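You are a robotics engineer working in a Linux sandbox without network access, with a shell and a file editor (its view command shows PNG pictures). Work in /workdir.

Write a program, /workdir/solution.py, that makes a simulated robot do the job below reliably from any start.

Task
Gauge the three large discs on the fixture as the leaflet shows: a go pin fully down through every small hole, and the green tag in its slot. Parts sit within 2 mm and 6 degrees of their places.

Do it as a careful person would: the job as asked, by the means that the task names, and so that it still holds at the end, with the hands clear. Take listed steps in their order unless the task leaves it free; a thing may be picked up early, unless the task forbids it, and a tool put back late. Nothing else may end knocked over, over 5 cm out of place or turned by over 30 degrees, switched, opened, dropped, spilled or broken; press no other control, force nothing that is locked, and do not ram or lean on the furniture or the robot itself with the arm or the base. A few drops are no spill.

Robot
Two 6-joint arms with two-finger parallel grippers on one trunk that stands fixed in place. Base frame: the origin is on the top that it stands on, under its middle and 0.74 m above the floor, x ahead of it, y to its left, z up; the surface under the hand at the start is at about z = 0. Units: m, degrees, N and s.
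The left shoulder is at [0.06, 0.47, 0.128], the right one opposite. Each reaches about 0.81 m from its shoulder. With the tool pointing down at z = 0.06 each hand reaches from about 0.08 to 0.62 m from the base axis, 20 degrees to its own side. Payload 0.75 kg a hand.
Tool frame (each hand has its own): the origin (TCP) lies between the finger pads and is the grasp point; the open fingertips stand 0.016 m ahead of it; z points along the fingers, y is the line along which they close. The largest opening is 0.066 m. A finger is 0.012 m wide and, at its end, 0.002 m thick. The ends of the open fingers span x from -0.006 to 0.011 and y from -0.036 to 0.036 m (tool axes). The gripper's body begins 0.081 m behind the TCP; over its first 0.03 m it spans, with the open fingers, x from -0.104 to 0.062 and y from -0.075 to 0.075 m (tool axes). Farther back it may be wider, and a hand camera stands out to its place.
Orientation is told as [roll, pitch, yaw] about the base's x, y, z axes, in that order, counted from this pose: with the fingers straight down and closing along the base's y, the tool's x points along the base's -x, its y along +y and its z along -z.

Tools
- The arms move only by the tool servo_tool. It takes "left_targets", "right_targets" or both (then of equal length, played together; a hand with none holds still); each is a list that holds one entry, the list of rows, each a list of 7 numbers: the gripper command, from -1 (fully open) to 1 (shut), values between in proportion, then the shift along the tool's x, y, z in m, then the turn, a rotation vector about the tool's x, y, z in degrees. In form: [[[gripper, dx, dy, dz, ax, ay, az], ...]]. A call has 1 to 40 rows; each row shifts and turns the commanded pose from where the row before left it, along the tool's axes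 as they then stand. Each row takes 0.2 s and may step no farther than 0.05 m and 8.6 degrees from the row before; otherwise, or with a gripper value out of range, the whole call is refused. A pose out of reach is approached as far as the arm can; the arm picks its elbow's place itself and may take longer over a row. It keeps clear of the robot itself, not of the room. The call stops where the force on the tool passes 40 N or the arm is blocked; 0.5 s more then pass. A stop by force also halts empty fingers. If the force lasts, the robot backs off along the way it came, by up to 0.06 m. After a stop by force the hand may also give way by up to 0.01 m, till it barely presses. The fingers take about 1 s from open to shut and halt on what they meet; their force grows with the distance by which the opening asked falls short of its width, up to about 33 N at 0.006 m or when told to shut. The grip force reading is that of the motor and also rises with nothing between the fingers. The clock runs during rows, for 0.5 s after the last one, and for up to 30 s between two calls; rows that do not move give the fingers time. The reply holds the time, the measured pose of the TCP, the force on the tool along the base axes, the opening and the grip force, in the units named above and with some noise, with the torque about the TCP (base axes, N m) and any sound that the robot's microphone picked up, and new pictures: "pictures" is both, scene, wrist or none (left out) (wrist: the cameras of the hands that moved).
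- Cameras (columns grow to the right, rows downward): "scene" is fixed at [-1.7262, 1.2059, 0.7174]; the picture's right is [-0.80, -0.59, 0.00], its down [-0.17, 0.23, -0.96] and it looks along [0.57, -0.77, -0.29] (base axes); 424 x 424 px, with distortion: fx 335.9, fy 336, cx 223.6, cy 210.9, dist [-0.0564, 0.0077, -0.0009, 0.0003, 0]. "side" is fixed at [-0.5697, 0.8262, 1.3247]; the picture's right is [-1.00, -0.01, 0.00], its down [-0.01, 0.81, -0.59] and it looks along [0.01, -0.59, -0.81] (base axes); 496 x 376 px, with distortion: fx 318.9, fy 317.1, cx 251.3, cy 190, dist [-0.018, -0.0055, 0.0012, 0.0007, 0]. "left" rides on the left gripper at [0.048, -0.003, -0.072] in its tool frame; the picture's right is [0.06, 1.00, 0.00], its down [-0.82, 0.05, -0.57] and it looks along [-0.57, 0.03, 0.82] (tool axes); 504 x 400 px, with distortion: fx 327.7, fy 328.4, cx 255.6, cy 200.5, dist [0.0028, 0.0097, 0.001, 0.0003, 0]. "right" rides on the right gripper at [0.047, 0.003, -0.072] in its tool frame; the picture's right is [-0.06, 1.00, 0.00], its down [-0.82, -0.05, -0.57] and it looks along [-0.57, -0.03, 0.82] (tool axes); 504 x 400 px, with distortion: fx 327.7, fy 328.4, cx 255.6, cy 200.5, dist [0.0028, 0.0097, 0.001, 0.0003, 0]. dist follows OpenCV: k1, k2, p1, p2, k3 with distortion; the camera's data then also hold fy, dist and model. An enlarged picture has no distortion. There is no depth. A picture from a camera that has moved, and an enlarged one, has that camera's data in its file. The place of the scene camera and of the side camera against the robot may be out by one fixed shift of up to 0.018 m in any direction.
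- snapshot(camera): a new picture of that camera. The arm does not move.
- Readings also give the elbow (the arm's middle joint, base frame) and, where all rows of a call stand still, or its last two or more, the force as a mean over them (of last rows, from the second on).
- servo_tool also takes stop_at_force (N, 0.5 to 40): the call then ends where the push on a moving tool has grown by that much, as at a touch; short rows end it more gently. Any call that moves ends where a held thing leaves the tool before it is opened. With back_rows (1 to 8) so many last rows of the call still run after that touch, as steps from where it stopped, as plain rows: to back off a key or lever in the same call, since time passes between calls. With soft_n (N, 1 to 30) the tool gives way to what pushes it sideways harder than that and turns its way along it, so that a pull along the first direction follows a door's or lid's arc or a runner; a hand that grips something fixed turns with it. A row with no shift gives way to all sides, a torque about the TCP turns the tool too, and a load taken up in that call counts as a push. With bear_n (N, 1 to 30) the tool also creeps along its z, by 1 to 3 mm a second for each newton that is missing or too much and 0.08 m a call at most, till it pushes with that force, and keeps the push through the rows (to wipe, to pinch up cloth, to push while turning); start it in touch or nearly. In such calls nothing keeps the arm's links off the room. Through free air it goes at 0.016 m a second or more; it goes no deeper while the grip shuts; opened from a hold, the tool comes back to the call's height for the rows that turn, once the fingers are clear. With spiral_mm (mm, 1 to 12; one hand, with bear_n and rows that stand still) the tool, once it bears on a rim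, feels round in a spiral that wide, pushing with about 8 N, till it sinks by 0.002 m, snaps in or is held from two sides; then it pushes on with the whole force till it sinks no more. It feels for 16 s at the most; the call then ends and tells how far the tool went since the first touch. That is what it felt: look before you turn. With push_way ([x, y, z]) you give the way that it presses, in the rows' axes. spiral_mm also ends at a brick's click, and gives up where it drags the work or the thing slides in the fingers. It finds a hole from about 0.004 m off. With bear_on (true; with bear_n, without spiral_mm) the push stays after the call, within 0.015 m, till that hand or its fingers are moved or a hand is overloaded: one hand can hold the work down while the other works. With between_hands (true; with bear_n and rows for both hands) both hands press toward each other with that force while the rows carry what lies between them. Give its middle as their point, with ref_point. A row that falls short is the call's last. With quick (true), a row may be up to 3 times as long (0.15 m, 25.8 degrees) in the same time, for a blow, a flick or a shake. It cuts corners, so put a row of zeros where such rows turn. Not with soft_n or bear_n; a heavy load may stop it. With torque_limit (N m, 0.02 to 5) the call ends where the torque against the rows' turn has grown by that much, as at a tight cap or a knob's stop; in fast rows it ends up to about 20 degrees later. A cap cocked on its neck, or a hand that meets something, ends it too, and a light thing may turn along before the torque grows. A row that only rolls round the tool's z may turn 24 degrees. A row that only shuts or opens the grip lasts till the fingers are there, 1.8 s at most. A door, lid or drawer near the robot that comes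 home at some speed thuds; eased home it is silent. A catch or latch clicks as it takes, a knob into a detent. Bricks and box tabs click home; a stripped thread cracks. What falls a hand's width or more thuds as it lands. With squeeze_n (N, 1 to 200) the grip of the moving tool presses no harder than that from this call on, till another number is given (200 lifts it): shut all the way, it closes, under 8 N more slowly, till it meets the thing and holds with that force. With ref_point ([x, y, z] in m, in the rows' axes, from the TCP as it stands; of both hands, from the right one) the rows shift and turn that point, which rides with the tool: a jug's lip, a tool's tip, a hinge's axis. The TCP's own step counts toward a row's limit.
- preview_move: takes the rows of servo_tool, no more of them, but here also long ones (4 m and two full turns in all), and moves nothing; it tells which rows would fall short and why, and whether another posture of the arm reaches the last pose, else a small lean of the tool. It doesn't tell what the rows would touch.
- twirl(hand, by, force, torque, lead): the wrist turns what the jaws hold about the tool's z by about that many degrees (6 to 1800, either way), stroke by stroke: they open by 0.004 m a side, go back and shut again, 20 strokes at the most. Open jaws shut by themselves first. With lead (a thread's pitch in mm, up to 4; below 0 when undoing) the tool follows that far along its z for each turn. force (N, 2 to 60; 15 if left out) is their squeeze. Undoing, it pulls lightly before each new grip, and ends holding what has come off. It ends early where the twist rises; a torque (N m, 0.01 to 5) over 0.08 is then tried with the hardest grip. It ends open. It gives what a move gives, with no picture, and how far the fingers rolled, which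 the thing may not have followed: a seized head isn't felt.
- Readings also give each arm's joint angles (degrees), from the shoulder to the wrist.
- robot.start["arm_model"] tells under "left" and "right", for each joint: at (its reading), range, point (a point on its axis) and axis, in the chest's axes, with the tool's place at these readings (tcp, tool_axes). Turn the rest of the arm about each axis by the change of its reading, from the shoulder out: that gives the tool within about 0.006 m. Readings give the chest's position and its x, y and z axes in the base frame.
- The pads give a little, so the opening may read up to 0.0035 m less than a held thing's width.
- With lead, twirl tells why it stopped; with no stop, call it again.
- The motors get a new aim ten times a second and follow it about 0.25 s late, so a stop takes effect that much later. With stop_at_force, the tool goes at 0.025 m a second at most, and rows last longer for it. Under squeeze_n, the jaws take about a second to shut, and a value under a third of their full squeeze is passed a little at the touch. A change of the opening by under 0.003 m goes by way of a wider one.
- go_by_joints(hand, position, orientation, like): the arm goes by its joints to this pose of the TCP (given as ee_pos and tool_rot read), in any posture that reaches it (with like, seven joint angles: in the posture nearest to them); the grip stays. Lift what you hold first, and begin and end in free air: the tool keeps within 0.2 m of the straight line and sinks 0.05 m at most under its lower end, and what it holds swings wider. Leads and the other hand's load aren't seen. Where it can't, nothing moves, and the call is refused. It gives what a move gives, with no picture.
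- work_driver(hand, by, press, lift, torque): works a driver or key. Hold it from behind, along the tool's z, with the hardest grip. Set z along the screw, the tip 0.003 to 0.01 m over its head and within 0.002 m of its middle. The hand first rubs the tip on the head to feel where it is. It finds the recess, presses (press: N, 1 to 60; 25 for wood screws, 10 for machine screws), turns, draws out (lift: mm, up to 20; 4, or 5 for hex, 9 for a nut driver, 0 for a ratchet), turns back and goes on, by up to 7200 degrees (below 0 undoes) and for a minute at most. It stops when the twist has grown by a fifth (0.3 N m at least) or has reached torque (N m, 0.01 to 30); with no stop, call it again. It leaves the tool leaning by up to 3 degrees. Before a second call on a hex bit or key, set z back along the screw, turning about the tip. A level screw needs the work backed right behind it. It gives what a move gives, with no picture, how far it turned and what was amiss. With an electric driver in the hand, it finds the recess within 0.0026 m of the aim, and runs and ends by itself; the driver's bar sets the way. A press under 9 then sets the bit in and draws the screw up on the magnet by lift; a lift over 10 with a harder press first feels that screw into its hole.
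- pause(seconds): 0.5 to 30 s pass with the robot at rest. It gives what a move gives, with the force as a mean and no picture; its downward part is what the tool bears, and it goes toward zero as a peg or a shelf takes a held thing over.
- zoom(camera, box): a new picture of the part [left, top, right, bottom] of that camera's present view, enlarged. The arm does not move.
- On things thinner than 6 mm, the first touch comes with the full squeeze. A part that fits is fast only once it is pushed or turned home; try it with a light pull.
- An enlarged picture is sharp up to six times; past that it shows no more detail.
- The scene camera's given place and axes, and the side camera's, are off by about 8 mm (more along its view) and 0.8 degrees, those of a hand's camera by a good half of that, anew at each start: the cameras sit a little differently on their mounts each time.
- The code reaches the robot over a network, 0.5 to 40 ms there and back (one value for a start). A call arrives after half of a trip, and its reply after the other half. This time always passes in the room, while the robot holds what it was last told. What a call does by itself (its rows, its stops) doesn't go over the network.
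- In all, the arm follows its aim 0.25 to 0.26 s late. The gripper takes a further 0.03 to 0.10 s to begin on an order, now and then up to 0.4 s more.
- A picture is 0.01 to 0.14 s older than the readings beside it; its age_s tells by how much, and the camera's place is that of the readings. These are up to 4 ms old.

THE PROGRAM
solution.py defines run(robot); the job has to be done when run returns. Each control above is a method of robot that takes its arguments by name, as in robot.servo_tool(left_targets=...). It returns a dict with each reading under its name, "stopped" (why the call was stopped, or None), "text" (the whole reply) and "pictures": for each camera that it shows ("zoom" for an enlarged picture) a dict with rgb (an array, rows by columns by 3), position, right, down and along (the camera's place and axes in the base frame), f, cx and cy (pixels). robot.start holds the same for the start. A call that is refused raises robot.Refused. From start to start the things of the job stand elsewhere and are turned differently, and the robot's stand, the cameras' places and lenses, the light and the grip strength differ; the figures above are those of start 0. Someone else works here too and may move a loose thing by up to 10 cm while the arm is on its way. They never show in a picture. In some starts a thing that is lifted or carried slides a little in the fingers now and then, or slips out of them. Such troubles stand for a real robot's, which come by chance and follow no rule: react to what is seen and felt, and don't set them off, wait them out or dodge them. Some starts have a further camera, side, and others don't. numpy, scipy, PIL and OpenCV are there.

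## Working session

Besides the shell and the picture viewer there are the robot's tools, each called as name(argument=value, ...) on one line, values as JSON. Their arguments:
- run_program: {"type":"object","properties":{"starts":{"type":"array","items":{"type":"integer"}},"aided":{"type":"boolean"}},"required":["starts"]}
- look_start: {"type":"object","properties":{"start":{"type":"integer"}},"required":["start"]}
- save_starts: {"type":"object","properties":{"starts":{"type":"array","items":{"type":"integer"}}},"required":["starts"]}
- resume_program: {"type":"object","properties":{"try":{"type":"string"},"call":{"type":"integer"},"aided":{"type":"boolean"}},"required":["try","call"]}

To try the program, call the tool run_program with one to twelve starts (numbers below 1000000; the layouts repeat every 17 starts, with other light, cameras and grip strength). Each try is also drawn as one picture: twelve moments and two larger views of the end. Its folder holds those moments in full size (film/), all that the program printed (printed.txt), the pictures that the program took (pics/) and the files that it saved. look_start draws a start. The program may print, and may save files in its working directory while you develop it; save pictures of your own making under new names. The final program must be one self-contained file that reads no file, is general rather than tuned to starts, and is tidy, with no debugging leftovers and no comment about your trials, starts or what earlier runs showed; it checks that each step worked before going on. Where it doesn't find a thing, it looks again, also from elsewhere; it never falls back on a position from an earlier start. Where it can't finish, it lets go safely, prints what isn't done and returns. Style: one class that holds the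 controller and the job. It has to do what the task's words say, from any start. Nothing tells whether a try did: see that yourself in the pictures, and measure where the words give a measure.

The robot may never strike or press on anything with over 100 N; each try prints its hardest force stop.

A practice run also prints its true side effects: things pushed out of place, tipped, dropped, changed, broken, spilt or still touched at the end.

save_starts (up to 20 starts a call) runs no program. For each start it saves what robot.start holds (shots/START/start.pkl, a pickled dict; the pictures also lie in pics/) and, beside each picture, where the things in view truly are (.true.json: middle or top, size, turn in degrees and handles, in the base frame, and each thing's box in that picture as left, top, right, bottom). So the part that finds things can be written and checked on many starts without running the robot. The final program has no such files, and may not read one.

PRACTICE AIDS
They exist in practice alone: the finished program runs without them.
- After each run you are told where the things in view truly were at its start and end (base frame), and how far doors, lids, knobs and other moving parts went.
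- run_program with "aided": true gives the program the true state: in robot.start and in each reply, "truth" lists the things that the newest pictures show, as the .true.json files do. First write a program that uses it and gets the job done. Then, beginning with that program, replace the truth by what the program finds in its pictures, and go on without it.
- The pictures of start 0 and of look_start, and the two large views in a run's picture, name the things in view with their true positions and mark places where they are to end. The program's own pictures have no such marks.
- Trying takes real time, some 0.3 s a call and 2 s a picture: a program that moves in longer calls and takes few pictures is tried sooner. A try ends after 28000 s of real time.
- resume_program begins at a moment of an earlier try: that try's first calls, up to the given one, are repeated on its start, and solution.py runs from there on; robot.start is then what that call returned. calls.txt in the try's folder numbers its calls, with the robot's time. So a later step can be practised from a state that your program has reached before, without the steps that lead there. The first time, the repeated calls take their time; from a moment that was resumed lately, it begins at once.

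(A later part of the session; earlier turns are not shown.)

```bash
cd /workdir && cat src/a_head.py
```

```text
"""Hole check: a disc and three go pins on each nest of the fixture, then the tag in its slot.

Lengths are in mm and angles in degrees; poses are 4 x 4 matrices. All things are found by
laying their outlines over the pictures of the hand cameras. The same pictures tell how far
each arm truly is from its readings.
"""
from types import SimpleNamespace

import cv2
import numpy as np
from numpy.linalg import inv, norm
from scipy.ndimage import gaussian_filter1d, maximum_filter1d
from scipy.spatial.transform import Rotation

HANDS = ("left", "right")
SIDE = {"left": 1.0, "right": -1.0}

# The arm and its hand.
UPPER_ARM, ELBOW_CRANK, FOREARM, HAND = 305.85, 11.227, 300.0, 199.7
JOINT_LOW = np.array([-170.0, -100.0, 35.0, -120.0, 12.0, -168.0])
JOINT_HIGH = np.array([170.0, 66.0, 167.0, 120.0, 122.0, 168.0])
OPEN = 66.0
FINGERTIP = 16.0
FINGERTIPS = np.array([(x, 0, FINGERTIP) for x in (-1.5, 3.5, 8.5)])
PINCH = np.array([2.5, 0.0, 8.0])
GRIPPER_BODY = np.array([(x, y, -81) for x in np.linspace(-104, 62, 13) for y in np.linspace(-75, 75, 11)
                         if abs(x) < 40 or abs(y) < 35] + [(0, 0, -HAND)])

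# The parts, each with its origin in the middle of its foot.
DISC_RADIUS, DISC_HEIGHT, HOLE_CIRCLE, HOLE_RADIUS = 21.9, 5.0, 15.73, 3.04
PIN_LENGTH, SHANK_LENGTH, SHANK_RADIUS, HANDLE_RADIUS = 50.0, 18.0, 2.62, 5.9
TAG_HALF_WIDTH, TAG_HALF_THICK, TAG_HEIGHT = 25.0, 1.1, 56.0
TAG_PRINT = [(0, y, z) for y in range(-18, 19) for z in range(33, 52, 2)]

# The three stations: half depth, half width and height of the plate, and the places on it.
PLATES = {"fixture": (42.0, 150.0, 16.7), "rack": (57.5, 57.5, 16.5), "stand": (72.5, 75.0, 9.2)}
NESTS = ((0.0, 110.0), (0.0, 30.0), (0.0, -50.0))
NEST_RADIUS, NEST_TOP, SPIGOT_TOP = 20.75, 32.0, 40.4
SLOT, SLOT_TOP, SLOT_FLOOR = (10.0, -113.0), 34.0, 20.0
PEGS = ((40.0, 40.0), (-35.0, 40.0), (-35.0, -40.0))
PEG_SEAT, PEG_TOP = 23.7, 31.1
TAG_HOLDER, TAG_HOLDER_TOP, TAG_HOLDER_FLOOR = (40.0, -38.0), 22.0, 13.0
RACK_HOLES = tuple((x, y) for x in (-36.0, 0.0, 36.0) for y in (-36.0, 0.0, 36.0))
RACK_FLOOR = 5.0


# ---------------------------------------------------------------- poses and the arm

def pose(shift=(0, 0, 0), turn=(0, 0, 0)):
    """The pose with that origin and that rotation vector."""
    result = np.eye(4)
    result[:3, :3] = Rotation.from_rotvec(np.radians(turn)).as_matrix()
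    result[:3, 3] = shift
    return result


def twist(of):
    """Shift and rotation vector of a pose."""
    return np.r_[of[:3, 3], np.degrees(Rotation.from_matrix(of[:3, :3]).as_rotvec())]


def upright(xy, z=0.0, yaw=0.0):
    return pose((xy[0], xy[1], z), (0, 0, yaw))


def raised(of, by):
    return pose((0, 0, by)) @ of


def carry(by, points):
    return np.asarray(points, float) @ by[:3, :3].T + by[:3, 3]


def wrap(angle, period=360.0):
    return (angle + period / 2) % period - period / 2


def bearing(vector):
    return np.degrees(np.arctan2(vector[1], vector[0]))


def towards(angle):
    return np.array([np.cos(np.radians(angle)), np.sin(np.radians(angle))])


def tilt(of):
    return np.degrees(np.arccos(np.clip(of[2, 2], -1, 1)))


def hand_pose(point, heading, lean):
    """The tool pinching at a point, its fingers leaning from plumb towards a heading."""
    return pose(point, (0, 0, heading)) @ pose(turn=(0, 180 - lean, 0)) @ pose(-PINCH)


def forward(arm, q):
    """The tool's pose at six joint angles."""
    spin = -SIDE[arm.name]
    upper, fore = np.radians([q[1] + ELBOW_CRANK, q[1] + q[2]])
    wrist = (UPPER_ARM * np.sin(upper) + FOREARM * np.sin(fore), 0,
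             UPPER_ARM * np.cos(upper) + FOREARM * np.cos(fore))
    hand = np.eye(4)
    hand[:3, :3] = Rotation.from_euler("ZYZ", [spin * q[3], q[4], spin * q[5]], True).as_matrix()
    hand[:3, 3] = HAND * hand[:3, 2]
    return pose(arm.shoulder, (0, 0, spin * q[0])) @ pose(wrist, (0, q[1] + q[2], 0)) @ hand


def inverse(arm, tool):
    """The six joint angles for a pose of the tool, with the elbow up."""
    spin = -SIDE[arm.name]
    wrist = tool[:3, 3] - HAND * tool[:3, 2] - arm.shoulder
    cosine = (wrist @ wrist - UPPER_ARM ** 2 - FOREARM ** 2) / (2 * UPPER_ARM * FOREARM)
    bend = np.arccos(np.clip(cosine, -1, 1))
    upper = (np.arctan2(norm(wrist[:2]), wrist[2])
             - np.arctan2(FOREARM * np.sin(bend), UPPER_ARM + FOREARM * np.cos(bend)))
    waist, upper, bend = bearing(wrist), np.degrees(upper), np.degrees(bend)
    forearm = Rotation.from_euler("ZY", [waist, upper + bend], True)
    roll, pitch, turn = (forearm.inv() * Rotation.from_matrix(tool[:3, :3])).as_euler("ZYZ", True)
    return np.array([spin * waist, upper - ELBOW_CRANK, bend + ELBOW_CRANK,
                     spin * roll, pitch, spin * turn])


# ---------------------------------------------------------------- outlines of the things
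# A shape is a list of edges and a list of convex solids that may hide them. Each row of an
# edge is a point, the way along the edge, the contrast (1: brighter on its left, -1: darker,
# 0: either) and how far off the model may be there. Each row of a solid is a bounding plane.

def ring(xy, z, radius, contrast=0, slop=0.1, count=None):
    angle = np.linspace(0, 2 * np.pi, count or int(12 + 2.5 * radius), endpoint=False)
    c, s, one = np.cos(angle), np.sin(angle), np.ones_like(angle)
    return np.c_[xy[0] + radius * c, xy[1] + radius * s, z * one, -s, c, 0 * one,
                 contrast * one, slop * one]


def stroke(start, end, contrast=0, slop=0.1, spacing=2.5):
    start, way = np.asarray(start, float), np.subtract(end, start)
    count = max(int(norm(way) / spacing) + 1, 4)
    points = start + np.outer((np.arange(count) + 0.5) / count, way)
    return np.c_[points, np.tile(np.r_[way / norm(way), contrast, slop], (count, 1))]


def frame(xy, z, half_x, half_y, contrast=0, slop=0.1, corner=0.0, spacing=2.5):
    """A level rectangle without its corners."""
    ends = [np.array([xy[0] + i * half_x, xy[1] + j * half_y, z])
            for i, j in ((-1, -1), (1, -1), (1, 1), (-1, 1), (-1, -1))]
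    cuts = [corner * (b - a) / norm(b - a) for a, b in zip(ends, ends[1:])]
    return np.vstack([stroke(a + cut, b - cut, contrast, slop, spacing)
                      for a, b, cut in zip(ends, ends[1:], cuts)])


def rod(eye, radius, low, high, slop):
    """The outline of a cylinder round the z axis. Each end is its z, its radius and the z where its chamfer begins."""
    half = np.degrees(np.arccos(min(radius / norm(eye[:2]), 1.0)))
    sides = [radius * towards(bearing(eye) + sign * half) for sign in (-1, 1)]
    edges = [stroke((*xy, low[2]), (*xy, high[2]), 0, slop, 1.5) for xy in sides]
    for z, end_radius, shoulder in (low, high):
        outer, inner = ring((0, 0), shoulder, radius, 0, 1.5 * slop, 28), ring((0, 0), z, end_radius, 0, 1.5 * slop, 28)
        out, sight = outer[:, :2] / radius, eye - outer[:, :3]
        sideways = (out * sight[:, :2]).sum(1)
        endways = np.sign(z - shoulder) * sight[:, 2]
        chamfer_seen = sideways * abs(z - shoulder) + endways * (radius - end_radius) > 0
        edges += [outer[chamfer_seen != (sideways > 0)], inner[chamfer_seen != (endways > 0)]]
    return edges


def drum(xy, low, high, radius):
    sides = [(*towards(a), 0, -radius - towards(a) @ xy) for a in range(0, 360, 20)]
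    return np.array(sides + [(0, 0, -1, low), (0, 0, 1, -high)])


def block(xy, low, high, half_x, half_y):
    return np.array([(1, 0, 0, -xy[0] - half_x), (-1, 0, 0, xy[0] - half_x),
                     (0, 1, 0, -xy[1] - half_y), (0, -1, 0, xy[1] - half_y),
                     (0, 0, -1, low), (0, 0, 1, -high)], float)


def hole_places(xy=(0.0, 0.0)):
    return [np.add(xy, HOLE_CIRCLE * towards(angle)) for angle in (120, 0, 240)]


def disc_shape(eye):
    """Only the upper face has a dark recess round the bore."""
    z, bore = (DISC_HEIGHT, 8.92) if eye[2] > 0 else (0.0, 6.2)
    edges = [ring((0, 0), abs(z - 0.15), DISC_RADIUS - 0.15, 0, 0.2), ring((0, 0), z, bore, -bool(z), 0.05)]
    edges += [ring(xy, z, HOLE_RADIUS, 0, 0.05) for xy in hole_places()]
    return edges, [drum((0, 0), 0, DISC_HEIGHT, DISC_RADIUS)]


def pin_shape(eye):
    edges = rod(eye, SHANK_RADIUS, (0, 1.3, 2), (SHANK_LENGTH + 2, 1, SHANK_LENGTH), 0.06)
    edges += rod(eye, HANDLE_RADIUS, (SHANK_LENGTH, 4.6, SHANK_LENGTH + 1.3), (PIN_LENGTH, 5.2, PIN_LENGTH - 0.7), 0.12)
    return edges, [drum((0, 0), SHANK_LENGTH + 1.3, PIN_LENGTH - 0.7, HANDLE_RADIUS),
                   drum((0, 0), 2, SHANK_LENGTH, SHANK_RADIUS)]


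def tag_shape(eye):
    near_x, near_y = np.copysign([TAG_HALF_THICK, TAG_HALF_WIDTH], eye[:2])
    edges = [frame((0, 0), z, TAG_HALF_THICK, TAG_HALF_WIDTH, 0, 0.15, 0.3, 5) for z in (0, TAG_HEIGHT)]
    edges += [stroke((*xy, 1), (*xy, TAG_HEIGHT - 1), 0, 0.15, 5) for xy in ((near_x, -near_y), (-near_x, near_y))]
    return edges, [block((0, 0), 0, TAG_HEIGHT, TAG_HALF_THICK, TAG_HALF_WIDTH)]


DISC_TURNS = [pose(turn=(0, 0, turn)) for turn in sorted(range(-60, 60, 10), key=abs)]
PART_SHAPES = {"disc": disc_shape, "pin": pin_shape, "tag": tag_shape}
# The corners of each part's body; a pin's body is its handle.
BODIES = {"disc": np.vstack([ring((0, 0), z, DISC_RADIUS, count=20)[:, :3] for z in (0, DISC_HEIGHT)]),
          "pin": np.vstack([ring((0, 0), z, HANDLE_RADIUS, count=12)[:, :3] for z in (SHANK_LENGTH + 0.7, PIN_LENGTH - 0.3)]),
          "tag": np.array([(x, y, z) for x in (-1, 1) for y in (-1, 0, 1) for z in (0, 0.5, 1)])
          * (TAG_HALF_THICK, TAG_HALF_WIDTH, TAG_HEIGHT)}
MIDDLES = {kind: pose(corners.mean(0)) for kind, corners in BODIES.items()}


def station_shape(name):
    half_x, half_y, top = PLATES[name]
    edges = [frame((0, 0), top, half_x, half_y, 0 if name == "fixture" else 1, 0.25, 4)]
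    solids = [block((0, 0), 0, top, half_x, half_y)]
    if name == "fixture":
        for xy in NESTS:
            edges += [ring(xy, NEST_TOP, NEST_RADIUS, 1, 0.12), ring(xy, SPIGOT_TOP, 4.25, 0, 0.2)]
            edges += [ring(hole, NEST_TOP, 2.8, -1) for hole in hole_places(xy)]
            solids += [drum(xy, top, NEST_TOP, NEST_RADIUS), drum(xy, top, SPIGOT_TOP, 6)]
        edges += [frame(SLOT, SLOT_TOP, 9, 31, 1, 0.25, 3), frame(SLOT, SLOT_TOP, 1.55, 25.6, -1, 0.25)]
        solids.append(block(SLOT, top, SLOT_TOP, 9, 31))
    elif name == "stand":
        for xy in PEGS:
            edges.append(ring(xy, PEG_TOP, 4.25))
            solids += [drum(xy, top, PEG_SEAT, 12), drum(xy, top, PEG_TOP, 5)]
        edges.append(frame(TAG_HOLDER, TAG_HOLDER_TOP, 9, 31, 0, 0.3, 3))
        solids.append(block(TAG_HOLDER, top, TAG_HOLDER_TOP, 9, 31))
    else:
        edges += [ring(xy, top + 0.3, 3.3, -1, 0.15) for xy in RACK_HOLES]
    if name != "fixture":
        edges.append(frame((0, 0), 0.3, half_x, half_y, 0, 0.4, 4))
    return edges, solids


def placed(shape, at):
    edges = [np.c_[carry(at, e[:, :3]), e[:, 3:6] @ at[:3, :3].T, e[:, 6:]] for e in shape[0]]
    return edges, [solid @ inv(at) for solid in shape[1]]


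def finger_outline(opening, side):
    """Corners of a finger's outline as the hand camera sees it, in the tool's frame."""
    y = opening / 2 - 0.075
    corners = np.array([(17.2, y + 22.1, -29), (8.53, y + 1.6, FINGERTIP), (8.53, y, FINGERTIP),
                        (-1.47, y, FINGERTIP), (-21.4, y + 5.6, -39)])
    return corners * (1, side, 1)


def hand_points(opening):
    """Points on the outside of the fingers and of the gripper's body, in the tool's frame."""
    tip = np.array([corner + (0, y, 0) for corner in FINGERTIPS for y in (0, 2)])
    root = np.array([(x, y, -45) for x in (-23, 0, 20) for y in (6, 29)])
    finger = np.linspace(tip, root, 8).reshape(-1, 3) + (0, opening / 2, 0)
    return np.vstack([finger, finger * (1, -1, 1), GRIPPER_BODY])


def gaps(points, solids):
    """How far each solid is from the nearest of the points; below 0 where one lies inside it."""
    starts = np.cumsum([0] + [len(solid) for solid in solids[:-1]])
    planes = np.vstack(solids)
    return np.maximum.reduceat(planes[:, :3] @ points.T + planes[:, 3:], starts).min(1)


def crowding(points, solids):
    """A cost that passes 1 where a point touches a solid."""
    return np.exp(-gaps(points, solids) / 2.5).sum()


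# ---------------------------------------------------------------- pictures

def make_view(picture):
    rgb = cv2.GaussianBlur(np.asarray(picture["rgb"], np.float32), (0, 0), 0.6)
    softer = cv2.GaussianBlur(rgb, (0, 0), 1.6)
    return SimpleNamespace(
        rgb=rgb, soft=cv2.GaussianBlur(rgb, (0, 0), 1.0), free=np.ones(rgb.shape[:2], np.uint8),
        slopes=[cv2.Sobel(softer, -1, *order, scale=0.125) for order in ((1, 0), (0, 1))],
        focal=np.array([picture["f"], picture.get("fy", picture["f"])]),
        centre=np.array([picture["cx"], picture["cy"]]), dist=picture.get("dist", np.zeros(5)))


def project(view, points):
    """Pixels of points given in the camera's frame."""
    x, y = np.moveaxis(points[..., :2] / np.maximum(points[..., 2:], 1.0), -1, 0)
    k1, k2, p1, p2, _ = view.dist
    r2 = np.minimum(x * x + y * y, 1.5)
    near = r2 < 1.5
    scale = 1 + k1 * r2 + k2 * r2 * r2
    bent = np.stack([x * scale + near * (2 * p1 * x * y + p2 * (r2 + 2 * x * x)),
                     y * scale + near * (2 * p2 * x * y + p1 * (r2 + 2 * y * y))], -1)
    return np.clip(view.centre + view.focal * bent, -2e4, 2e4)


def sample(image, pixels, border=cv2.BORDER_CONSTANT):
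    """Values of an image at a grid or a list of pixels."""
    grid = np.asarray(pixels, np.float32)
    values = cv2.remap(image, grid.reshape(len(grid), -1, 2), None, cv2.INTER_LINEAR, None, border)
    return values.reshape(grid.shape[:-1] + image.shape[2:])


def silhouette(view, corners):
    return cv2.convexHull(project(view, corners).round().astype(np.int32))


def cover(view, polygon):
    """Mark a polygon of pixels, and a margin round it, as not free."""
    cv2.fillPoly(view.free, [polygon], 0)
    cv2.polylines(view.free, [polygon], True, 0, int(4 + view.focal[0] / 100))
    for slope in view.slopes:
        slope[view.free == 0] = 0


def colours(view, pixels):
    """Which pixels are free, which of these show the blue bench and which something green, and their shade."""
    red, green, blue = np.moveaxis(sample(view.soft, pixels) + 1, -1, 0)
    free = sample(view.free, pixels) > 0
    return SimpleNamespace(free=free, bench=free & (blue > 1.45 * red) & (blue > 1.1 * green),
                           green=free & (green > 1.13 * blue) & (green > 1.04 * red), shade=green)


def green_patches(view):
    """A picture in which each patch of green has its own number, and the sizes of the patches."""
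    green = colours(view, np.indices(view.free.shape[::-1]).T).green
    numbers = cv2.connectedComponents(np.uint8(green))[1]
    return numbers, np.bincount(numbers.ravel())


def overlap(view, corners):
    """How well, from 0 to 1, a body's silhouette agrees with the green patches that it touches."""
    numbers, sizes = view.patches
    inside = cv2.fillConvexPoly(np.zeros_like(view.free), silhouette(view, corners), 1) & view.free
    hits = np.bincount(numbers[inside > 0], minlength=len(sizes))
    return hits[1:].sum() / (hits[0] + sizes[1:][hits[1:] > 0].sum() + 30)


def unhidden(points, eye, solids):
    """Which points the eye sees past the solids."""
    seen = np.ones(len(points), bool)
    for solid in solids:
        at_eye = solid[:, :3] @ eye + solid[:, 3] + 0.25
        rate = (points - eye) @ solid[:, :3].T
        rate[np.abs(rate) < 1e-9] = 1e-9
        crossing = -at_eye / rate
        enters = np.where(rate < 0, crossing, 0).max(1)
        leaves = np.where(rate > 0, crossing, 1).min(1)
        seen &= enters >= np.minimum(leaves, 1)
    return seen


def visible_edges(view, edges, at):
    """The rows of edges that lie in the free part of a view, their pixels and left normals."""
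    points = carry(at, edges[:, :3])
    pixels = project(view, points)
    along = project(view, carry(at, edges[:, :3] + 0.1 * edges[:, 3:6])) - pixels
    length = norm(along, axis=1) + 1e-9
    size = np.array(view.free.shape[::-1])
    keep = np.all((pixels > 3) & (pixels < size - 4), 1) & (points[:, 2] > 15)
    keep &= length * points[:, 2] / view.focal[0] > 0.015
    if keep.any():
        keep &= sample(view.free, pixels) > 0
    normals = along[:, ::-1] * (1, -1) / length[:, None]
    return edges[keep], pixels[keep], normals[keep]


def edges_across(view, pixels, normals, contrast, reach):
    """Offsets and strengths of the four clearest steps in colour along each normal."""
    steps = np.arange(-np.ceil(reach) - 3, np.ceil(reach) + 3.1, 0.5)
    line = pixels[:, None] + steps[:, None] * normals[:, None]
    aside = normals[:, None, ::-1] * (1, -1)
    colour = sum(sample(view.rgb, line + k * aside, cv2.BORDER_REPLICATE) for k in (-1, 0, 1)) / 3
    slope = 2 * gaussian_filter1d(colour, 1.4, axis=1, order=1)
    strength = norm(slope, axis=2) / np.sqrt(3)
    before, after = np.roll(strength, 1, 1), np.roll(strength, -1, 1)
    peak = (strength > before) & (strength >= after) & (np.abs(steps) <= reach + 1)
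    peak &= (strength > 1.8) & (strength > 0.3 * maximum_filter1d(strength, 21, axis=1))
    peak &= (contrast[:, None] * slope.sum(2) >= 0) & (sample(view.free, line) > 0)
    offsets = steps + 0.25 * (before - after) / np.minimum(before + after - 2 * strength, -1e-6)
    best = np.argsort(-strength * peak, axis=1)[:, :4]
    return np.take_along_axis(offsets * peak, best, 1), np.take_along_axis(strength * peak, best, 1)


def outline(view, shape, at):
    edges = np.vstack(shape[0])
    return visible_edges(view, edges[unhidden(edges[:, :3], inv(at)[:3, 3], shape[1])], at)


def evidence(view, edges, grid, normals):
    """From 0 to 1, how clearly each row of edges shows at each pixel in its row of the grid."""
    gx, gy = (sample(slope, grid) for slope in view.slopes)
    nx, ny = normals.astype(np.float32).T[:, :, None, None]
    slope, skew = gx * nx + gy * ny, gx * ny - gy * nx
    strength = np.maximum(norm(slope, axis=2) - norm(skew, axis=2), 0)
    strength *= edges[:, 6:7] * slope.sum(2) >= 0
    return strength / (strength + 6)


def slide_onto(view, shape, at, reach):
    """Shift a shape across the view, by up to reach pixels, to where most edges lie under it."""
    edges, pixels, normals = outline(view, shape, at)
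    if len(edges) < 10:
        return at
    depth = carry(at, edges[:, :3])[:, 2]
    ticks = np.arange(-(reach // 2), reach // 2 + 1) * 2.0
    shifts = np.stack(np.meshgrid(ticks, ticks), -1).reshape(-1, 2)
    grid = pixels[:, None] + shifts * (np.median(depth) / depth)[:, None, None]
    score = evidence(view, edges, grid, normals).sum(0) * (1 - 0.1 * (norm(shifts, axis=1) / reach) ** 2)
    return pose((*(shifts[score.argmax()] * np.median(depth) / view.focal), 0)) @ at


def clearness(view, shape, at, length):
    """From 0 to about 1, how clearly and how much of an outline of about that length shows."""
    edges, pixels, normals = outline(view, shape, at)
    if len(edges) == 0:
        return 0.0
    spaced = np.unique(pixels * at[2, 3] / view.focal // 2, axis=0, return_index=True)[1]
    return 2 * evidence(view, edges, pixels[:, None], normals)[spaced].sum() / (len(spaced) + length / 2)


def fit_shape(views, shape, at, doubt, pivot=np.eye(4), reaches=(8, 4, 2), expected=None):
    """Refine the pose of a shape in the camera's frame so that its edges lie on those seen.

    doubt is how far it may be from the expected pose, along and about the pivot's axes.
    Gives the pose, its covariance at the pivot, and the number and share of edges that fit.
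    """
    all_edges = np.vstack(shape[0])
    expected = at if expected is None else expected
    prior = np.diag(1.0 / np.square(doubt))
    for reach in reaches:
        in_sight = all_edges[unhidden(all_edges[:, :3], inv(at)[:3, 3], shape[1])]
        nudged = [at @ pivot @ pose(d[:3], d[3:]) @ inv(pivot) for d in 0.01 * np.eye(6)]
        found = []
        for view in views:
            edges, pixels, normals = visible_edges(view, in_sight, at)
            if len(edges) == 0:
                continue
            span = reach * np.sqrt(view.focal[0] / 330)
            rates = [((project(view, carry(p, edges[:, :3])) - pixels) * normals).sum(1) / 0.01
                     for p in nudged]
            blur = np.hypot(0.35, edges[:, 7] * view.focal[0] / carry(at, edges[:, :3])[:, 2])
            found.append((*edges_across(view, pixels, normals, edges[:, 6], span),
                          np.transpose(rates), blur, np.full(len(edges), span)))
        if sum(len(item[0]) for item in found) < 12:
            return SimpleNamespace(pose=at, covariance=inv(prior), count=0, misses=0, share=0.0, surprise=0.0)
        offsets, strength, rates, blur, span = (np.concatenate(c) for c in zip(*found))
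        so_far = twist(inv(pivot) @ inv(expected) @ at @ pivot)
        step = np.zeros(6)
        for share in (0.5, 0.4, 0.3, 0.2, 0.15, 0.1):
            width = np.hypot(blur, share * span)[:, None]
            miss = offsets - (rates @ step)[:, None]
            weight = strength / (strength + 4) * np.exp(-0.25 * (miss / width) ** 2)
            weight /= (weight.sum(1, keepdims=True) + 0.15) * 3 * width ** 2
            information = rates.T @ (rates * weight.sum(1)[:, None]) + prior
            step = np.linalg.solve(information, rates.T @ (weight * offsets).sum(1) - prior @ so_far)
        at = at @ pivot @ pose(step[:3], step[3:]) @ inv(pivot)
    fits = ((np.abs(offsets - (rates @ step)[:, None]) < 2 * blur[:, None]) & (strength > 0)).any(1)
    return SimpleNamespace(pose=at, covariance=inv(information), count=fits.sum(), misses=(~fits).sum(),
                           share=fits.mean(), surprise=np.square((so_far + step) / doubt).sum())


def merit(fit):
    """How strongly the edges speak for a fit, less how unlikely its pose was."""
    return fit.count - 2 * fit.misses - 1.5 * fit.surprise


def judge(view, kind, shape, at):
    """A score up to about 1 for how well a part's outline and colour show at a pose."""
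    if kind == "disc":
        return clearness(view, shape, at, 260) * (abs(at[:3, 2] @ at[:3, 3]) > 0.4 * norm(at[:3, 3]))
    return 0.65 * clearness(view, shape, at, 130) + 0.35 * overlap(view, carry(at, BODIES[kind]))


def fit_loose(views, kind, shape, at):
    """Fit a part that may lie any way up, from a rough pose. Gives its score and its pose."""
    view, middle, doubt = views[-1], MIDDLES[kind], [12, 12, 12, 10, 10, 0.1 if kind == "pin" else 10]
    at = fit_shape(views[:1], shape, at, doubt, middle, (5, 3)).pose
    shape = PART_SHAPES[kind](inv(at)[:3, 3])
    if kind == "disc":
        at = max(at @ DISC_TURNS, key=lambda turned: judge(views[0], kind, shape, turned))
    at = fit_shape(views, shape, at, doubt, middle, (5, 4, 3, 2)).pose
    flipped = at @ middle @ pose(turn=(180, 0, 0)) @ inv(middle)
    if kind == "tag":
        at = max(at, flipped, key=lambda way: sample(view.rgb, project(view, carry(way, TAG_PRINT))).std(0).sum())
    elif kind == "disc" and inv(at)[2, 3] > 0 and clearness(view, (shape[0][1:2], []), at, 60) < 0.2:
        at = flipped
    return judge(view, kind, PART_SHAPES[kind](inv(at)[:3, 3]), at), at


def plate_candidates(view, camera, name, around):
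    """Likely poses of a station's plate: patches of its size and shade that the bench surrounds."""
    half_x, half_y, top = PLATES[name]
    cell = 3.0
    ticks = np.arange(-130, 131) * cell
    xs, ys = np.meshgrid(around[0] + ticks, around[1] + ticks)
    seen = colours(view, project(view, carry(inv(camera), np.stack([xs, ys, np.full_like(xs, top)], -1))))
    if seen.bench.sum() < 100:
        return []
    pale = seen.shade > np.median(seen.shade[seen.bench])
    match = np.where(pale == (name != "fixture"), 1.0, 0.3 if name == "fixture" else -0.3)
    inside = (seen.free * np.where(seen.bench, -1.0, match)).astype(np.float32)
    outside = (seen.free * np.where(seen.bench, 0.5, -2.0)).astype(np.float32)
    reach = int(np.hypot(half_x + 18, half_y + 18) / cell) + 1
    u, v = np.meshgrid(*[np.arange(-reach, reach + 1) * cell] * 2)
    found = []
    for yaw in range(-90, 90, 4):
        c, s = towards(yaw)
        beyond = np.maximum(np.abs(c * u + s * v) - half_x, np.abs(c * v - s * u) - half_y)
        plate, border = np.float32(beyond < 0), np.float32((beyond > 3) & (beyond < 18))
        score = (cv2.filter2D(inside, -1, plate) + cv2.filter2D(outside, -1, border)) / plate.sum()
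        peaks = (score == cv2.dilate(score, np.ones((25, 25)))) & (score > 0.35)
        found += [(s, x, y, yaw) for s, x, y in zip(score[peaks], xs[peaks], ys[peaks])]
    kept = []
    for _, x, y, yaw in sorted(found, reverse=True):
        if len(kept) < 3 and all(np.hypot(x - k[0], y - k[1]) > 60 for k in kept):
            kept.append((x, y, yaw))
    turns = range(0, 360, 180 if name == "fixture" else 90)
    return [upright((x, y), 0, yaw + turn) for x, y, yaw in kept for turn in turns]
```

```bash
cd /workdir && cat src/c_dev.py src/e1.py src/e6.py mk.sh nt.sh sm.py show.py
```

```text
# ======== development wrapper (not part of the final program)
import copy, os, pickle, sys, traceback
np.set_printoptions(suppress=True, linewidth=220, precision=2)
DEV = SimpleNamespace(log=[], notes=[], n=0, job=None, looks=[], fits=[], pic=0, all=[], drop=False, rng=None)


def note(*a):
    DEV.notes.append(f"[{DEV.n} p{DEV.pic}] " + " ".join(str(np.round(x, 2)) if isinstance(x, (float, np.ndarray)) else str(x) for x in a))


class Recorder:
    def __init__(s, robot):
        s.robot, s.start, s.Refused = robot, robot.start, robot.Refused
        DEV.log.append({k: v for k, v in robot.start.items() if k != "pictures"})

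    def let_slip(s, k):
        DEV.drop = False; arm = DEV.job.arm; key = arm.name + "_targets"; rows = [list(r) for r in k[key][0]]
        DEV.rng = DEV.rng or np.random.default_rng(int(s.start["pictures"]["left"]["rgb"].sum()))
        cut = int(DEV.rng.integers(1, len(rows) - 1)) if DEV.rng.random() < 0.6 else int(DEV.rng.integers(1, 4))
        rows = rows[:cut + 4]; aim = DEV.log[-1]["aims"][arm.name]
        for i, row in enumerate(rows):
            aim = aim @ pose(1000 * np.array(row[1:4]), row[4:])
            if i >= cut: row[0] = 1 - 2 * (arm.held.style.width + 8) / OPEN
        r = s.robot.servo_tool(**{key: [rows]}); step = twist(inv(aim) @ read_pose(r, arm.name))
        s.robot.servo_tool(**{key: [[[1.0, *(step[:3] / 1000).tolist(), *step[3:].tolist()]]]})
        DEV.n += 1; DEV.log.append(dict(DEV.log[-1], pictures={}))
        return dict(r, **{"stopped": f"DEV SLIP in row {cut}", arm.name + "_gripper_width": 0.0})

    def __getattr__(s, name):
        def call(**k):
            if name == "servo_tool" and DEV.drop and DEV.job.arm.held and len(list(k.values())[0][0]) > 7:
                r = s.let_slip(k)
            else:
                r = getattr(s.robot, name)(**k)
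            DEV.n += 1
            d = dict(r); d["call"] = (name, k); d["pictures"] = {}
            for c, p in (r.get("pictures") or {}).items():
                DEV.pic += 1
                p["id"] = DEV.pic
                d["pictures"][c] = {a: b for a, b in p.items() if a != "rgb"}
            f = sys._getframe(1); st = []
            while f and f.f_code.co_name != "run":
                st.append(f.f_code.co_name); f = f.f_back
            d["stack"] = st[::-1]
            if DEV.job: d["aims"] = {a.name: a.aim for a in DEV.job.arms}
            DEV.log.append(d)
            if r.get("stopped"): note("STOPPED", st[::-1], r["stopped"])
            for line in r.get("text", "").splitlines():
                if "sound" in line or "heard" in line or "out of reach" in line: note("TEXT", st[::-1][1:], line[:250])
            return r
        return call


_make_view, _fit_shape = make_view, fit_shape


def make_view(p):
    v = _make_view(p); v.id = p.get("id"); return v


def fit_shape(views, shape, *a, **k):
    r = _fit_shape(views, shape, *a, **k); r.views, r.shape = views, shape; DEV.last = r; DEV.all.append(r); del DEV.all[:-400]; return r


def keep(tag, fit):
    e = np.vstack(fit.shape[0]); e = e[unhidden(e[:, :3], inv(fit.pose)[:3, 3], fit.shape[1])]
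    for v in fit.views:
        DEV.fits.append((v.id, tag, visible_edges(v, e, fit.pose)[1].astype(np.float32)))


def spy(name):
    def deco(after):
        old = getattr(GaugeJob, name, None)
        if old:
            def spied(self, *a, **k):
                return after(self, lambda: old(self, *a, **k), *a, **k)
            setattr(GaugeJob, name, spied)
    return deco


@spy("views")
def _(self, go, *a, **k):
    v = go()
    DEV.looks.append(dict(ids=[x.id for x in v], arm=self.arm.name, call=DEV.n, free=[cv2.imencode(".png", x.free)[1] for x in v],
                          job=copy.deepcopy({k: x for k, x in self.__dict__.items() if k not in ("robot", "reading")}),
                          reading={k: x for k, x in self.reading.items() if k != "pictures"}))
    return v


@spy("learn")
def _(self, go, station, fit, pivot):
    a = twist(inv(fit.pose @ pivot) @ inv(self.camera()) @ self.place_of(station) @ pivot)
    r = go(); keep(station.name, fit)
    note("  see", self.arm.name, station.name, fit.count, float(fit.share), "innov", a.round(1), "at", self.arm.state[station.states].round(1))
    return r


@spy("track")
def _(self, go, station, *a, **k):
    r = go()
    if not r and sys._getframe(2).f_code.co_name != "blank_others": note("  TRACK FAILED", station.name, DEV.last.count, float(DEV.last.share)); keep("failed", DEV.last)
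    return r


@spy("fit_held")
def _(self, go, *a, **k):
    arm = self.arm; part = arm.held; a = arm.gripped; DEV.all = []; r = go(); slid = arm.gripped is not a; P = pose(PINCH)
    f = next((f for f in DEV.all if np.allclose(arm.mount @ f.pose, part.pose)), DEV.all[1]); keep("held", f)
    note("  held", part.kind, "SLID" if slid else "", "" if r else "FAILED", len(DEV.all) // 2, "null", DEV.all[1].count, DEV.all[1].misses, float(DEV.all[1].surprise), "best", f.count, f.misses, float(f.surprise),
         "moved", twist(inv(P) @ part.pose @ inv(a) @ P).round(1), "foot", part.pose[:3, 3].round(1), "w", self.width())
    return r


@spy("measure")
def _(self, go, part, *a, **k):
    DEV.all = []; r = go(); f = max(DEV.all, key=lambda f: f.share); keep("part", f)
    note("  measure", part.name, r, f.count, np.array([x.share for x in DEV.all][:4]), float(f.share), twist(inv(part.seat) @ part.pose if part.home is self.fixture else part.pose).round(1)); return r


@spy("ease")
def _(self, go, goal, point=PINCH, *a, **k):
    n = len(DEV.log); first = self.reading; r = go(); keep_ = self.reading; out = []; key = self.arm.name + "_force"
    for d in [first] + DEV.log[n:]:
        if key in d:
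            self.reading = d; out.append("(%.1f %.1f %.1f F%.0f)" % (*(carry(self.tool(), point) - goal), d[key][2]))
    self.reading = keep_; note("  ease", " ".join(out)); return r


@spy("advance")
def _(self, go, part, *a, **k):
    note("=====", part.name, "from", part.home and part.home.name, "t", self.reading["time"]); return go()


@spy("find")
def _(self, go, station, *a, **k):
    note("FIND", station.name); return go()


@spy("settle")
def _(self, go, goal, within, point=PINCH, *a, **k):
    n = DEV.n; e0 = carry(self.tool(), point) - carry(goal, point); r = go(); t = self.tool()
    note("  settle", r, DEV.n - n, "from", e0.round(1), "to", (carry(t, point) - carry(goal, point)).round(1), twist(t @ inv(goal))[3:].round(1), "trim", self.arm.trim)
    return r


@spy("set_fingers")
def _(self, go, opening, *a, **k):
    r = go(); note("  fingers", opening, self.width(), self.reading[self.arm.name + "_gripper_force"]); return r


@spy("plan_grip")
def _(self, go, part, *a, **k):
    c, g = r = go()
    if g is not None:
        t = self.pose_of(part) @ g
        note("PLAN", self.arm.name, part.kind, "cost", float(c), "lean", float(np.degrees(np.arctan2(-g[2, 0], -g[2, 2]))), "heading", float(bearing(t[:, 1]) - 90), "q", inverse(self.arm, t).round(), "strain", float(self.strain(t)),
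             "gap", float(gaps(carry(t, hand_points(part.style.opening)), self.obstacles(part)).min()))
    return r


@spy("fit_stray")
def _(self, go, part, views, guesses, *a, **k):
    score, at = r = go()
    if at is None: note("  stray none"); return r
    seen = inv(self.camera()) @ at; keep("part", SimpleNamespace(shape=PART_SHAPES[part.kind](inv(seen)[:3, 3]), pose=seen, views=views))
    M = MIDDLES[part.kind]
    note("  stray", len(guesses), float(score), (at @ M)[:3, 3].round(1), "tilt", round(tilt(at)), "way", round(bearing(at[:, 2])), *(["moved", twist(inv(guesses[0] @ M) @ at @ M).round(1)] if len(guesses) == 1 else []))
    return r


@spy("search")
def _(self, go, part, *a, **k):
    note("SEARCH", part.name); return go()


@spy("lay_down")
def _(self, go, part, *a, **k):
    note("LAY", part.name, "lean", float(bearing(-part.pose[[2, 0], 2]))); r = go(); note("LAY done", part.home is None, part.pose[:3, 3].round(), "tilt", round(tilt(part.pose)), "way", round(bearing(part.pose[:, 2]))); return r


def run(robot):
    DEV.job = job = GaugeJob(Recorder(robot))
    try:
        experiment(job)
    except Exception:
        note(traceback.format_exc()); print(traceback.format_exc()[-600:])
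    finally:
        open("notes.txt", "w").write("\n".join(DEV.notes) + "\n")
        pickle.dump(dict(log=DEV.log, looks=DEV.looks, fits=DEV.fits), open("log.pkl", "wb"))
        print("calls", DEV.n, "pictures", DEV.pic, "time", job.reading["time"])


def experiment(self):
    self.get_ready()
    while True:
        part = next((p for p in self.parts if not self.is_seated(p) and p.tries < 14 and p.home is not None), None)
        if part is None: break
        part.tries += 1
        self.advance(part)
        if part.home is None:
            note("LOST", part.name); print("LOST", part.name, part.pose[:3, 3], self.reading["time"])
            self.set_fingers(OPEN)
            src = self.place_of(self.rack if part.kind == "pin" else self.stand)[:3, 3]
            for k in (0, 0.5, 1):
                self.travel(self.viewpoint(np.r_[(k * src + (1 - k) * part.pose[:3, 3])[:2], 0], 280)); self.views()
    self.park()
    print("tries", [p.tries for p in self.parts], "not done", [p.name for p in self.parts if not self.is_seated(p)])


DROPS = ("disc 1", "pin 1", "pin 3", "disc 2", "pin 5", "disc 3", "pin 8", "pin 9", "tag 1")


def experiment(self):
    self.get_ready(); dropped = set(); skip = set()
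    while True:
        part = next((p for p in self.parts if not self.is_seated(p) and p.name not in skip), None)
        if part is None: break
        part.tries += 1
        if part.home is part.arm and part.name in DROPS and part.name not in dropped:
            dropped.add(part.name); DEV.drop = True
        try:
            if part.tries > 18: raise RuntimeError("too many tries " + part.name)
            self.advance(part)
        except RuntimeError as e:
            note("GIVE UP", e); print(e); break
    self.park()
    print("tries", [p.tries for p in self.parts], "not done", [p.name for p in self.parts if not self.is_seated(p)])
#!/bin/sh
cat src/a_head.py src/b_job.py src/c_dev.py src/$1.py > solution.py && python3 -m py_compile solution.py
#!/bin/sh
# nt.sh RUN from to [grep -v pattern]
awk -v a=$2 -v b=$3 '{n=substr($1,2)+0; if (n>=a && n<=b) print}' runs/$1/notes.txt | sed -E "s/ +/ /g; s/\[ /[/g; s/ trim .*//; s/ sd \[[^]]*\]//; s/'(experiment|spied|_|<lambda>|advance|glide|drive)',? ?//g" | grep -vE "${4:-zzzz}" | cut -c1-${W:-200}
"""sm.py RUNGLOB: oddities and figures of runs"""
import sys,glob,re,numpy as np
for d in sorted(glob.glob('runs/'+sys.argv[1]+'*')):
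    N=[re.sub(r' +',' ',l).replace('[ ','[') for l in open(d+'/notes.txt').read().splitlines()]; print('##',d); cur=''
    sh={k:[] for k in ('fixture','rack','stand','held','measure')}; land=0
    for l in N:
        if '=====' in l: cur=' '.join(l.split()[3:5])
        m=re.search(r'see \w+ (\w+) (\d+) ([\d.]+)',l)
        if m: sh[m.group(1)].append(float(m.group(3)))
        m=re.search(r'held .* best (\d+) (\d+)',l)
        if m: sh['held'].append(round(int(m.group(1))/max(int(m.group(1))+int(m.group(2)),1),2))
        m=re.search(r'measure .*\] ([\d.]+) \[',l)
        if m: sh['measure'].append(float(m.group(1)))
        m=re.search(r'settle \w+ (\d+)',l)
        if m: land+=int(m.group(1))
        m=re.search(r'ease .* ([\d.]+) F(\d+)\)$',l); stall=m and float(m.group(1))>2.5
        if (cur and 'FIND' in l) or stall or re.search('FAIL|TEXT|STOP|False|SLID|LOST|Trace|SEARCH|LAY',l):
            print('  ',cur,re.sub(r"'(experiment|spied|_|<lambda>|advance|glide|drive|work|run)',? ?| trim.*",'',l)[:190])
    print('   shares',{k:(min(v),float(np.median(v).round(2))) for k,v in sh.items() if v},'landings',land)
"""show.py RUN cols scale id id ... : pictures of a run with the fitted edges (negative id: bare)"""
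import sys, glob, pickle, cv2, numpy as np
from types import SimpleNamespace
from mont import mont
def folder(run): return sorted(glob.glob(f'runs/{run}') or glob.glob(f'runs/{run}*'))[0]
def files(d): return [None]+sorted((f for f in glob.glob(d+'/pics/*.png') if '/000_' not in f),key=lambda f:int(f.split('/')[-1].split('_')[0]))
if __name__=='__main__':
    d=folder(sys.argv[1]); F=files(d); D=pickle.load(open(d+'/log.pkl','rb')); k=float(sys.argv[3]); ims=[]; names=[]
    for a in sys.argv[4:]:
        for i in (range(int(a.split(':')[0]),int(a.split(':')[1])+1) if ':' in a else [int(a)]):
            im=cv2.resize(cv2.imread(F[abs(i)]),None,fx=k,fy=k,interpolation=cv2.INTER_CUBIC)
            for j,tag,U in D['fits']:
                if j==i:
                    for u in U: cv2.circle(im,(int(round(((u[0]+.5)*k-.5)*16)),int(round(((u[1]+.5)*k-.5)*16))),12,{'held':(255,0,255),'part':(0,255,255),'failed':(255,255,0)}.get(tag,(0,0,255)),-1,cv2.LINE_AA,4)
            ims.append(im); names.append(str(abs(i)))
    cv2.imwrite('my/a.png',mont(ims,int(sys.argv[2]),(int(504*k),int(400*k)),names))
```

```bash
cd /workdir && sed -n 255,280p src/b_job.py; ls runs | tail -15; ls runs/020_start106; cat runs/020_start106/printed.txt; cat ed.py fake.py
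```

```text
    def rise(self, by):
        self.ease(carry(self.tool(), PINCH) + (0, 0, by))

    def set_fingers(self, opening):
        self.arm.opening = opening
        self.drive([self.arm.aim] * 2)

    def park(self):
        side = SIDE[self.arm.name]
        for _ in range(3):
            if self.travel(hand_pose((215, side * 410, 190), -side * 30, 0)):
                break

    def change_to(self, arm):
        if arm is not self.arm:
            self.park()
            self.holds()
            self.arm = arm

    # ------------------------------------------------------------ looking

    def fit_mount(self):
        """Find from the outline of the open fingers how the camera sits on the hand."""
        arm = self.arm
        picture = self.robot.snapshot(camera=arm.name)["pictures"][arm.name]
018_start25
018_start29
018_start30
018_start40
018_start55
019_start100
019_start101
019_start102
019_start103
019_start104
019_start105
020_start106
020_start107
020_start108
020_start109
calls.txt
film
film.png
log.pkl
notes.txt
pics
printed.txt
solution.py
too many tries tag 1
tries [6, 5, 2, 5, 6, 2, 5, 2, 6, 2, 9, 5, 19] not done ['tag 1']
calls 820 pictures 221 time 1323.8
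class Ed:
    def __init__(s,f): s.f='/workdir/'+f; s.s=open(s.f).read()
    def rep(s,a,b,n=1):
        assert s.s.count(a)>=1,a
        s.s=s.s.replace(a,b,n); return s
    def between(s,a,b,new):
        i=s.s.index(a); j=s.s.index(b,i) if b else len(s.s)
        s.s=s.s[:i]+new+s.s[j:]; return s
    def save(s): open(s.f,'w').write(s.s)
# smoke test with a robot that follows its rows exactly and shows one fixed picture
import pickle, os, numpy as np
src=open('solution.py').read(); os.makedirs('/tmp/fk',exist_ok=True)
s=pickle.load(open('shots/5/start.pkl','rb')); os.chdir('/tmp/fk'); exec(src)
class R:
    start=s; Refused=KeyError
    def __init__(r): r.t={h:read_pose(s,h) for h in HANDS}; r.last=dict(s,pictures={})
    def servo_tool(r,**k):
        o=dict(r.last)
        for h in HANDS:
            for row in k.get(h+'_targets',[[]])[0]:
                assert norm(row[1:4])<=.05 and norm(row[4:])<=8.6,row
                r.t[h]=r.t[h]@pose(np.array(row[1:4])*1000,row[4:])
            o[h+'_ee_pos']=r.t[h][:3,3]/1000; o[h+'_tool_rot']=Rotation.from_matrix(r.t[h][:3,:3]*(-1,1,-1)).as_euler('xyz',True)
        r.last=o; return o
    def snapshot(r,camera): return dict(pictures={camera:dict(s['pictures'][camera])})
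    def zoom(r,camera,box): return dict(pictures={'zoom':dict(s['pictures'][camera])})
def find(self,st):
    self.travel(self.viewpoint(np.r_[SEARCH_POINTS[st.name][0], 15.0], 310)); print(st.name,self.tool()[:3,3],180-tilt(self.tool()),inverse(self.arm,self.tool()))
    for a in self.arms: a.state[st.states]={'fixture':(108,-10,0),'stand':(60,285,23),'rack':(89,-273,-26)}[st.name]
GaugeJob.find=find
GaugeJob.grips=lambda *a:True
_m=GaugeJob.measure
def m(self,part,*a):
    p=part.pose; _m(self,part,*a); part.pose=p; part.turn_known=True; return True
GaugeJob.measure=m
_t=GaugeJob.track; GaugeJob.track=lambda *a:_t(*a) or True
run(R()); os.system('grep PLAN notes.txt')
```

```bash
cd /workdir && grep -n "tag 1" runs/020_start106/notes.txt | head -40
```

```text
519:[714 p191] ===== tag 1 from stand t 1152.1
529:[729 p194] ===== tag 1 from left t 1172.2
532:[732 p194] ===== tag 1 from None t 1176.8
533:[732 p194] SEARCH tag 1
542:[737 p197] ===== tag 1 from stand t 1186.4
558:[756 p203] ===== tag 1 from left t 1214.7
559:[756 p203] LAY tag 1 lean -120.15
565:[768 p203] ===== tag 1 from None t 1238.6
566:[768 p203] SEARCH tag 1
575:[773 p206] ===== tag 1 from fixture t 1247.4
580:[776 p208] ===== tag 1 from None t 1254.5
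581:[776 p208] SEARCH tag 1
590:[781 p211] ===== tag 1 from fixture t 1265.3
601:[791 p215] ===== tag 1 from fixture t 1288.4
604:[792 p215] ===== tag 1 from fixture t 1289.8
607:[793 p215] ===== tag 1 from fixture t 1290.7
610:[794 p215] ===== tag 1 from fixture t 1291.6
613:[795 p215] ===== tag 1 from fixture t 1292.6
616:[796 p215] ===== tag 1 from fixture t 1293.6
619:[797 p215] ===== tag 1 from fixture t 1294.5
622:[798 p215] ===== tag 1 from fixture t 1295.5
625:[799 p215] ===== tag 1 from fixture t 1296.5
640:[819 p221] GIVE UP too many tries tag 1
```

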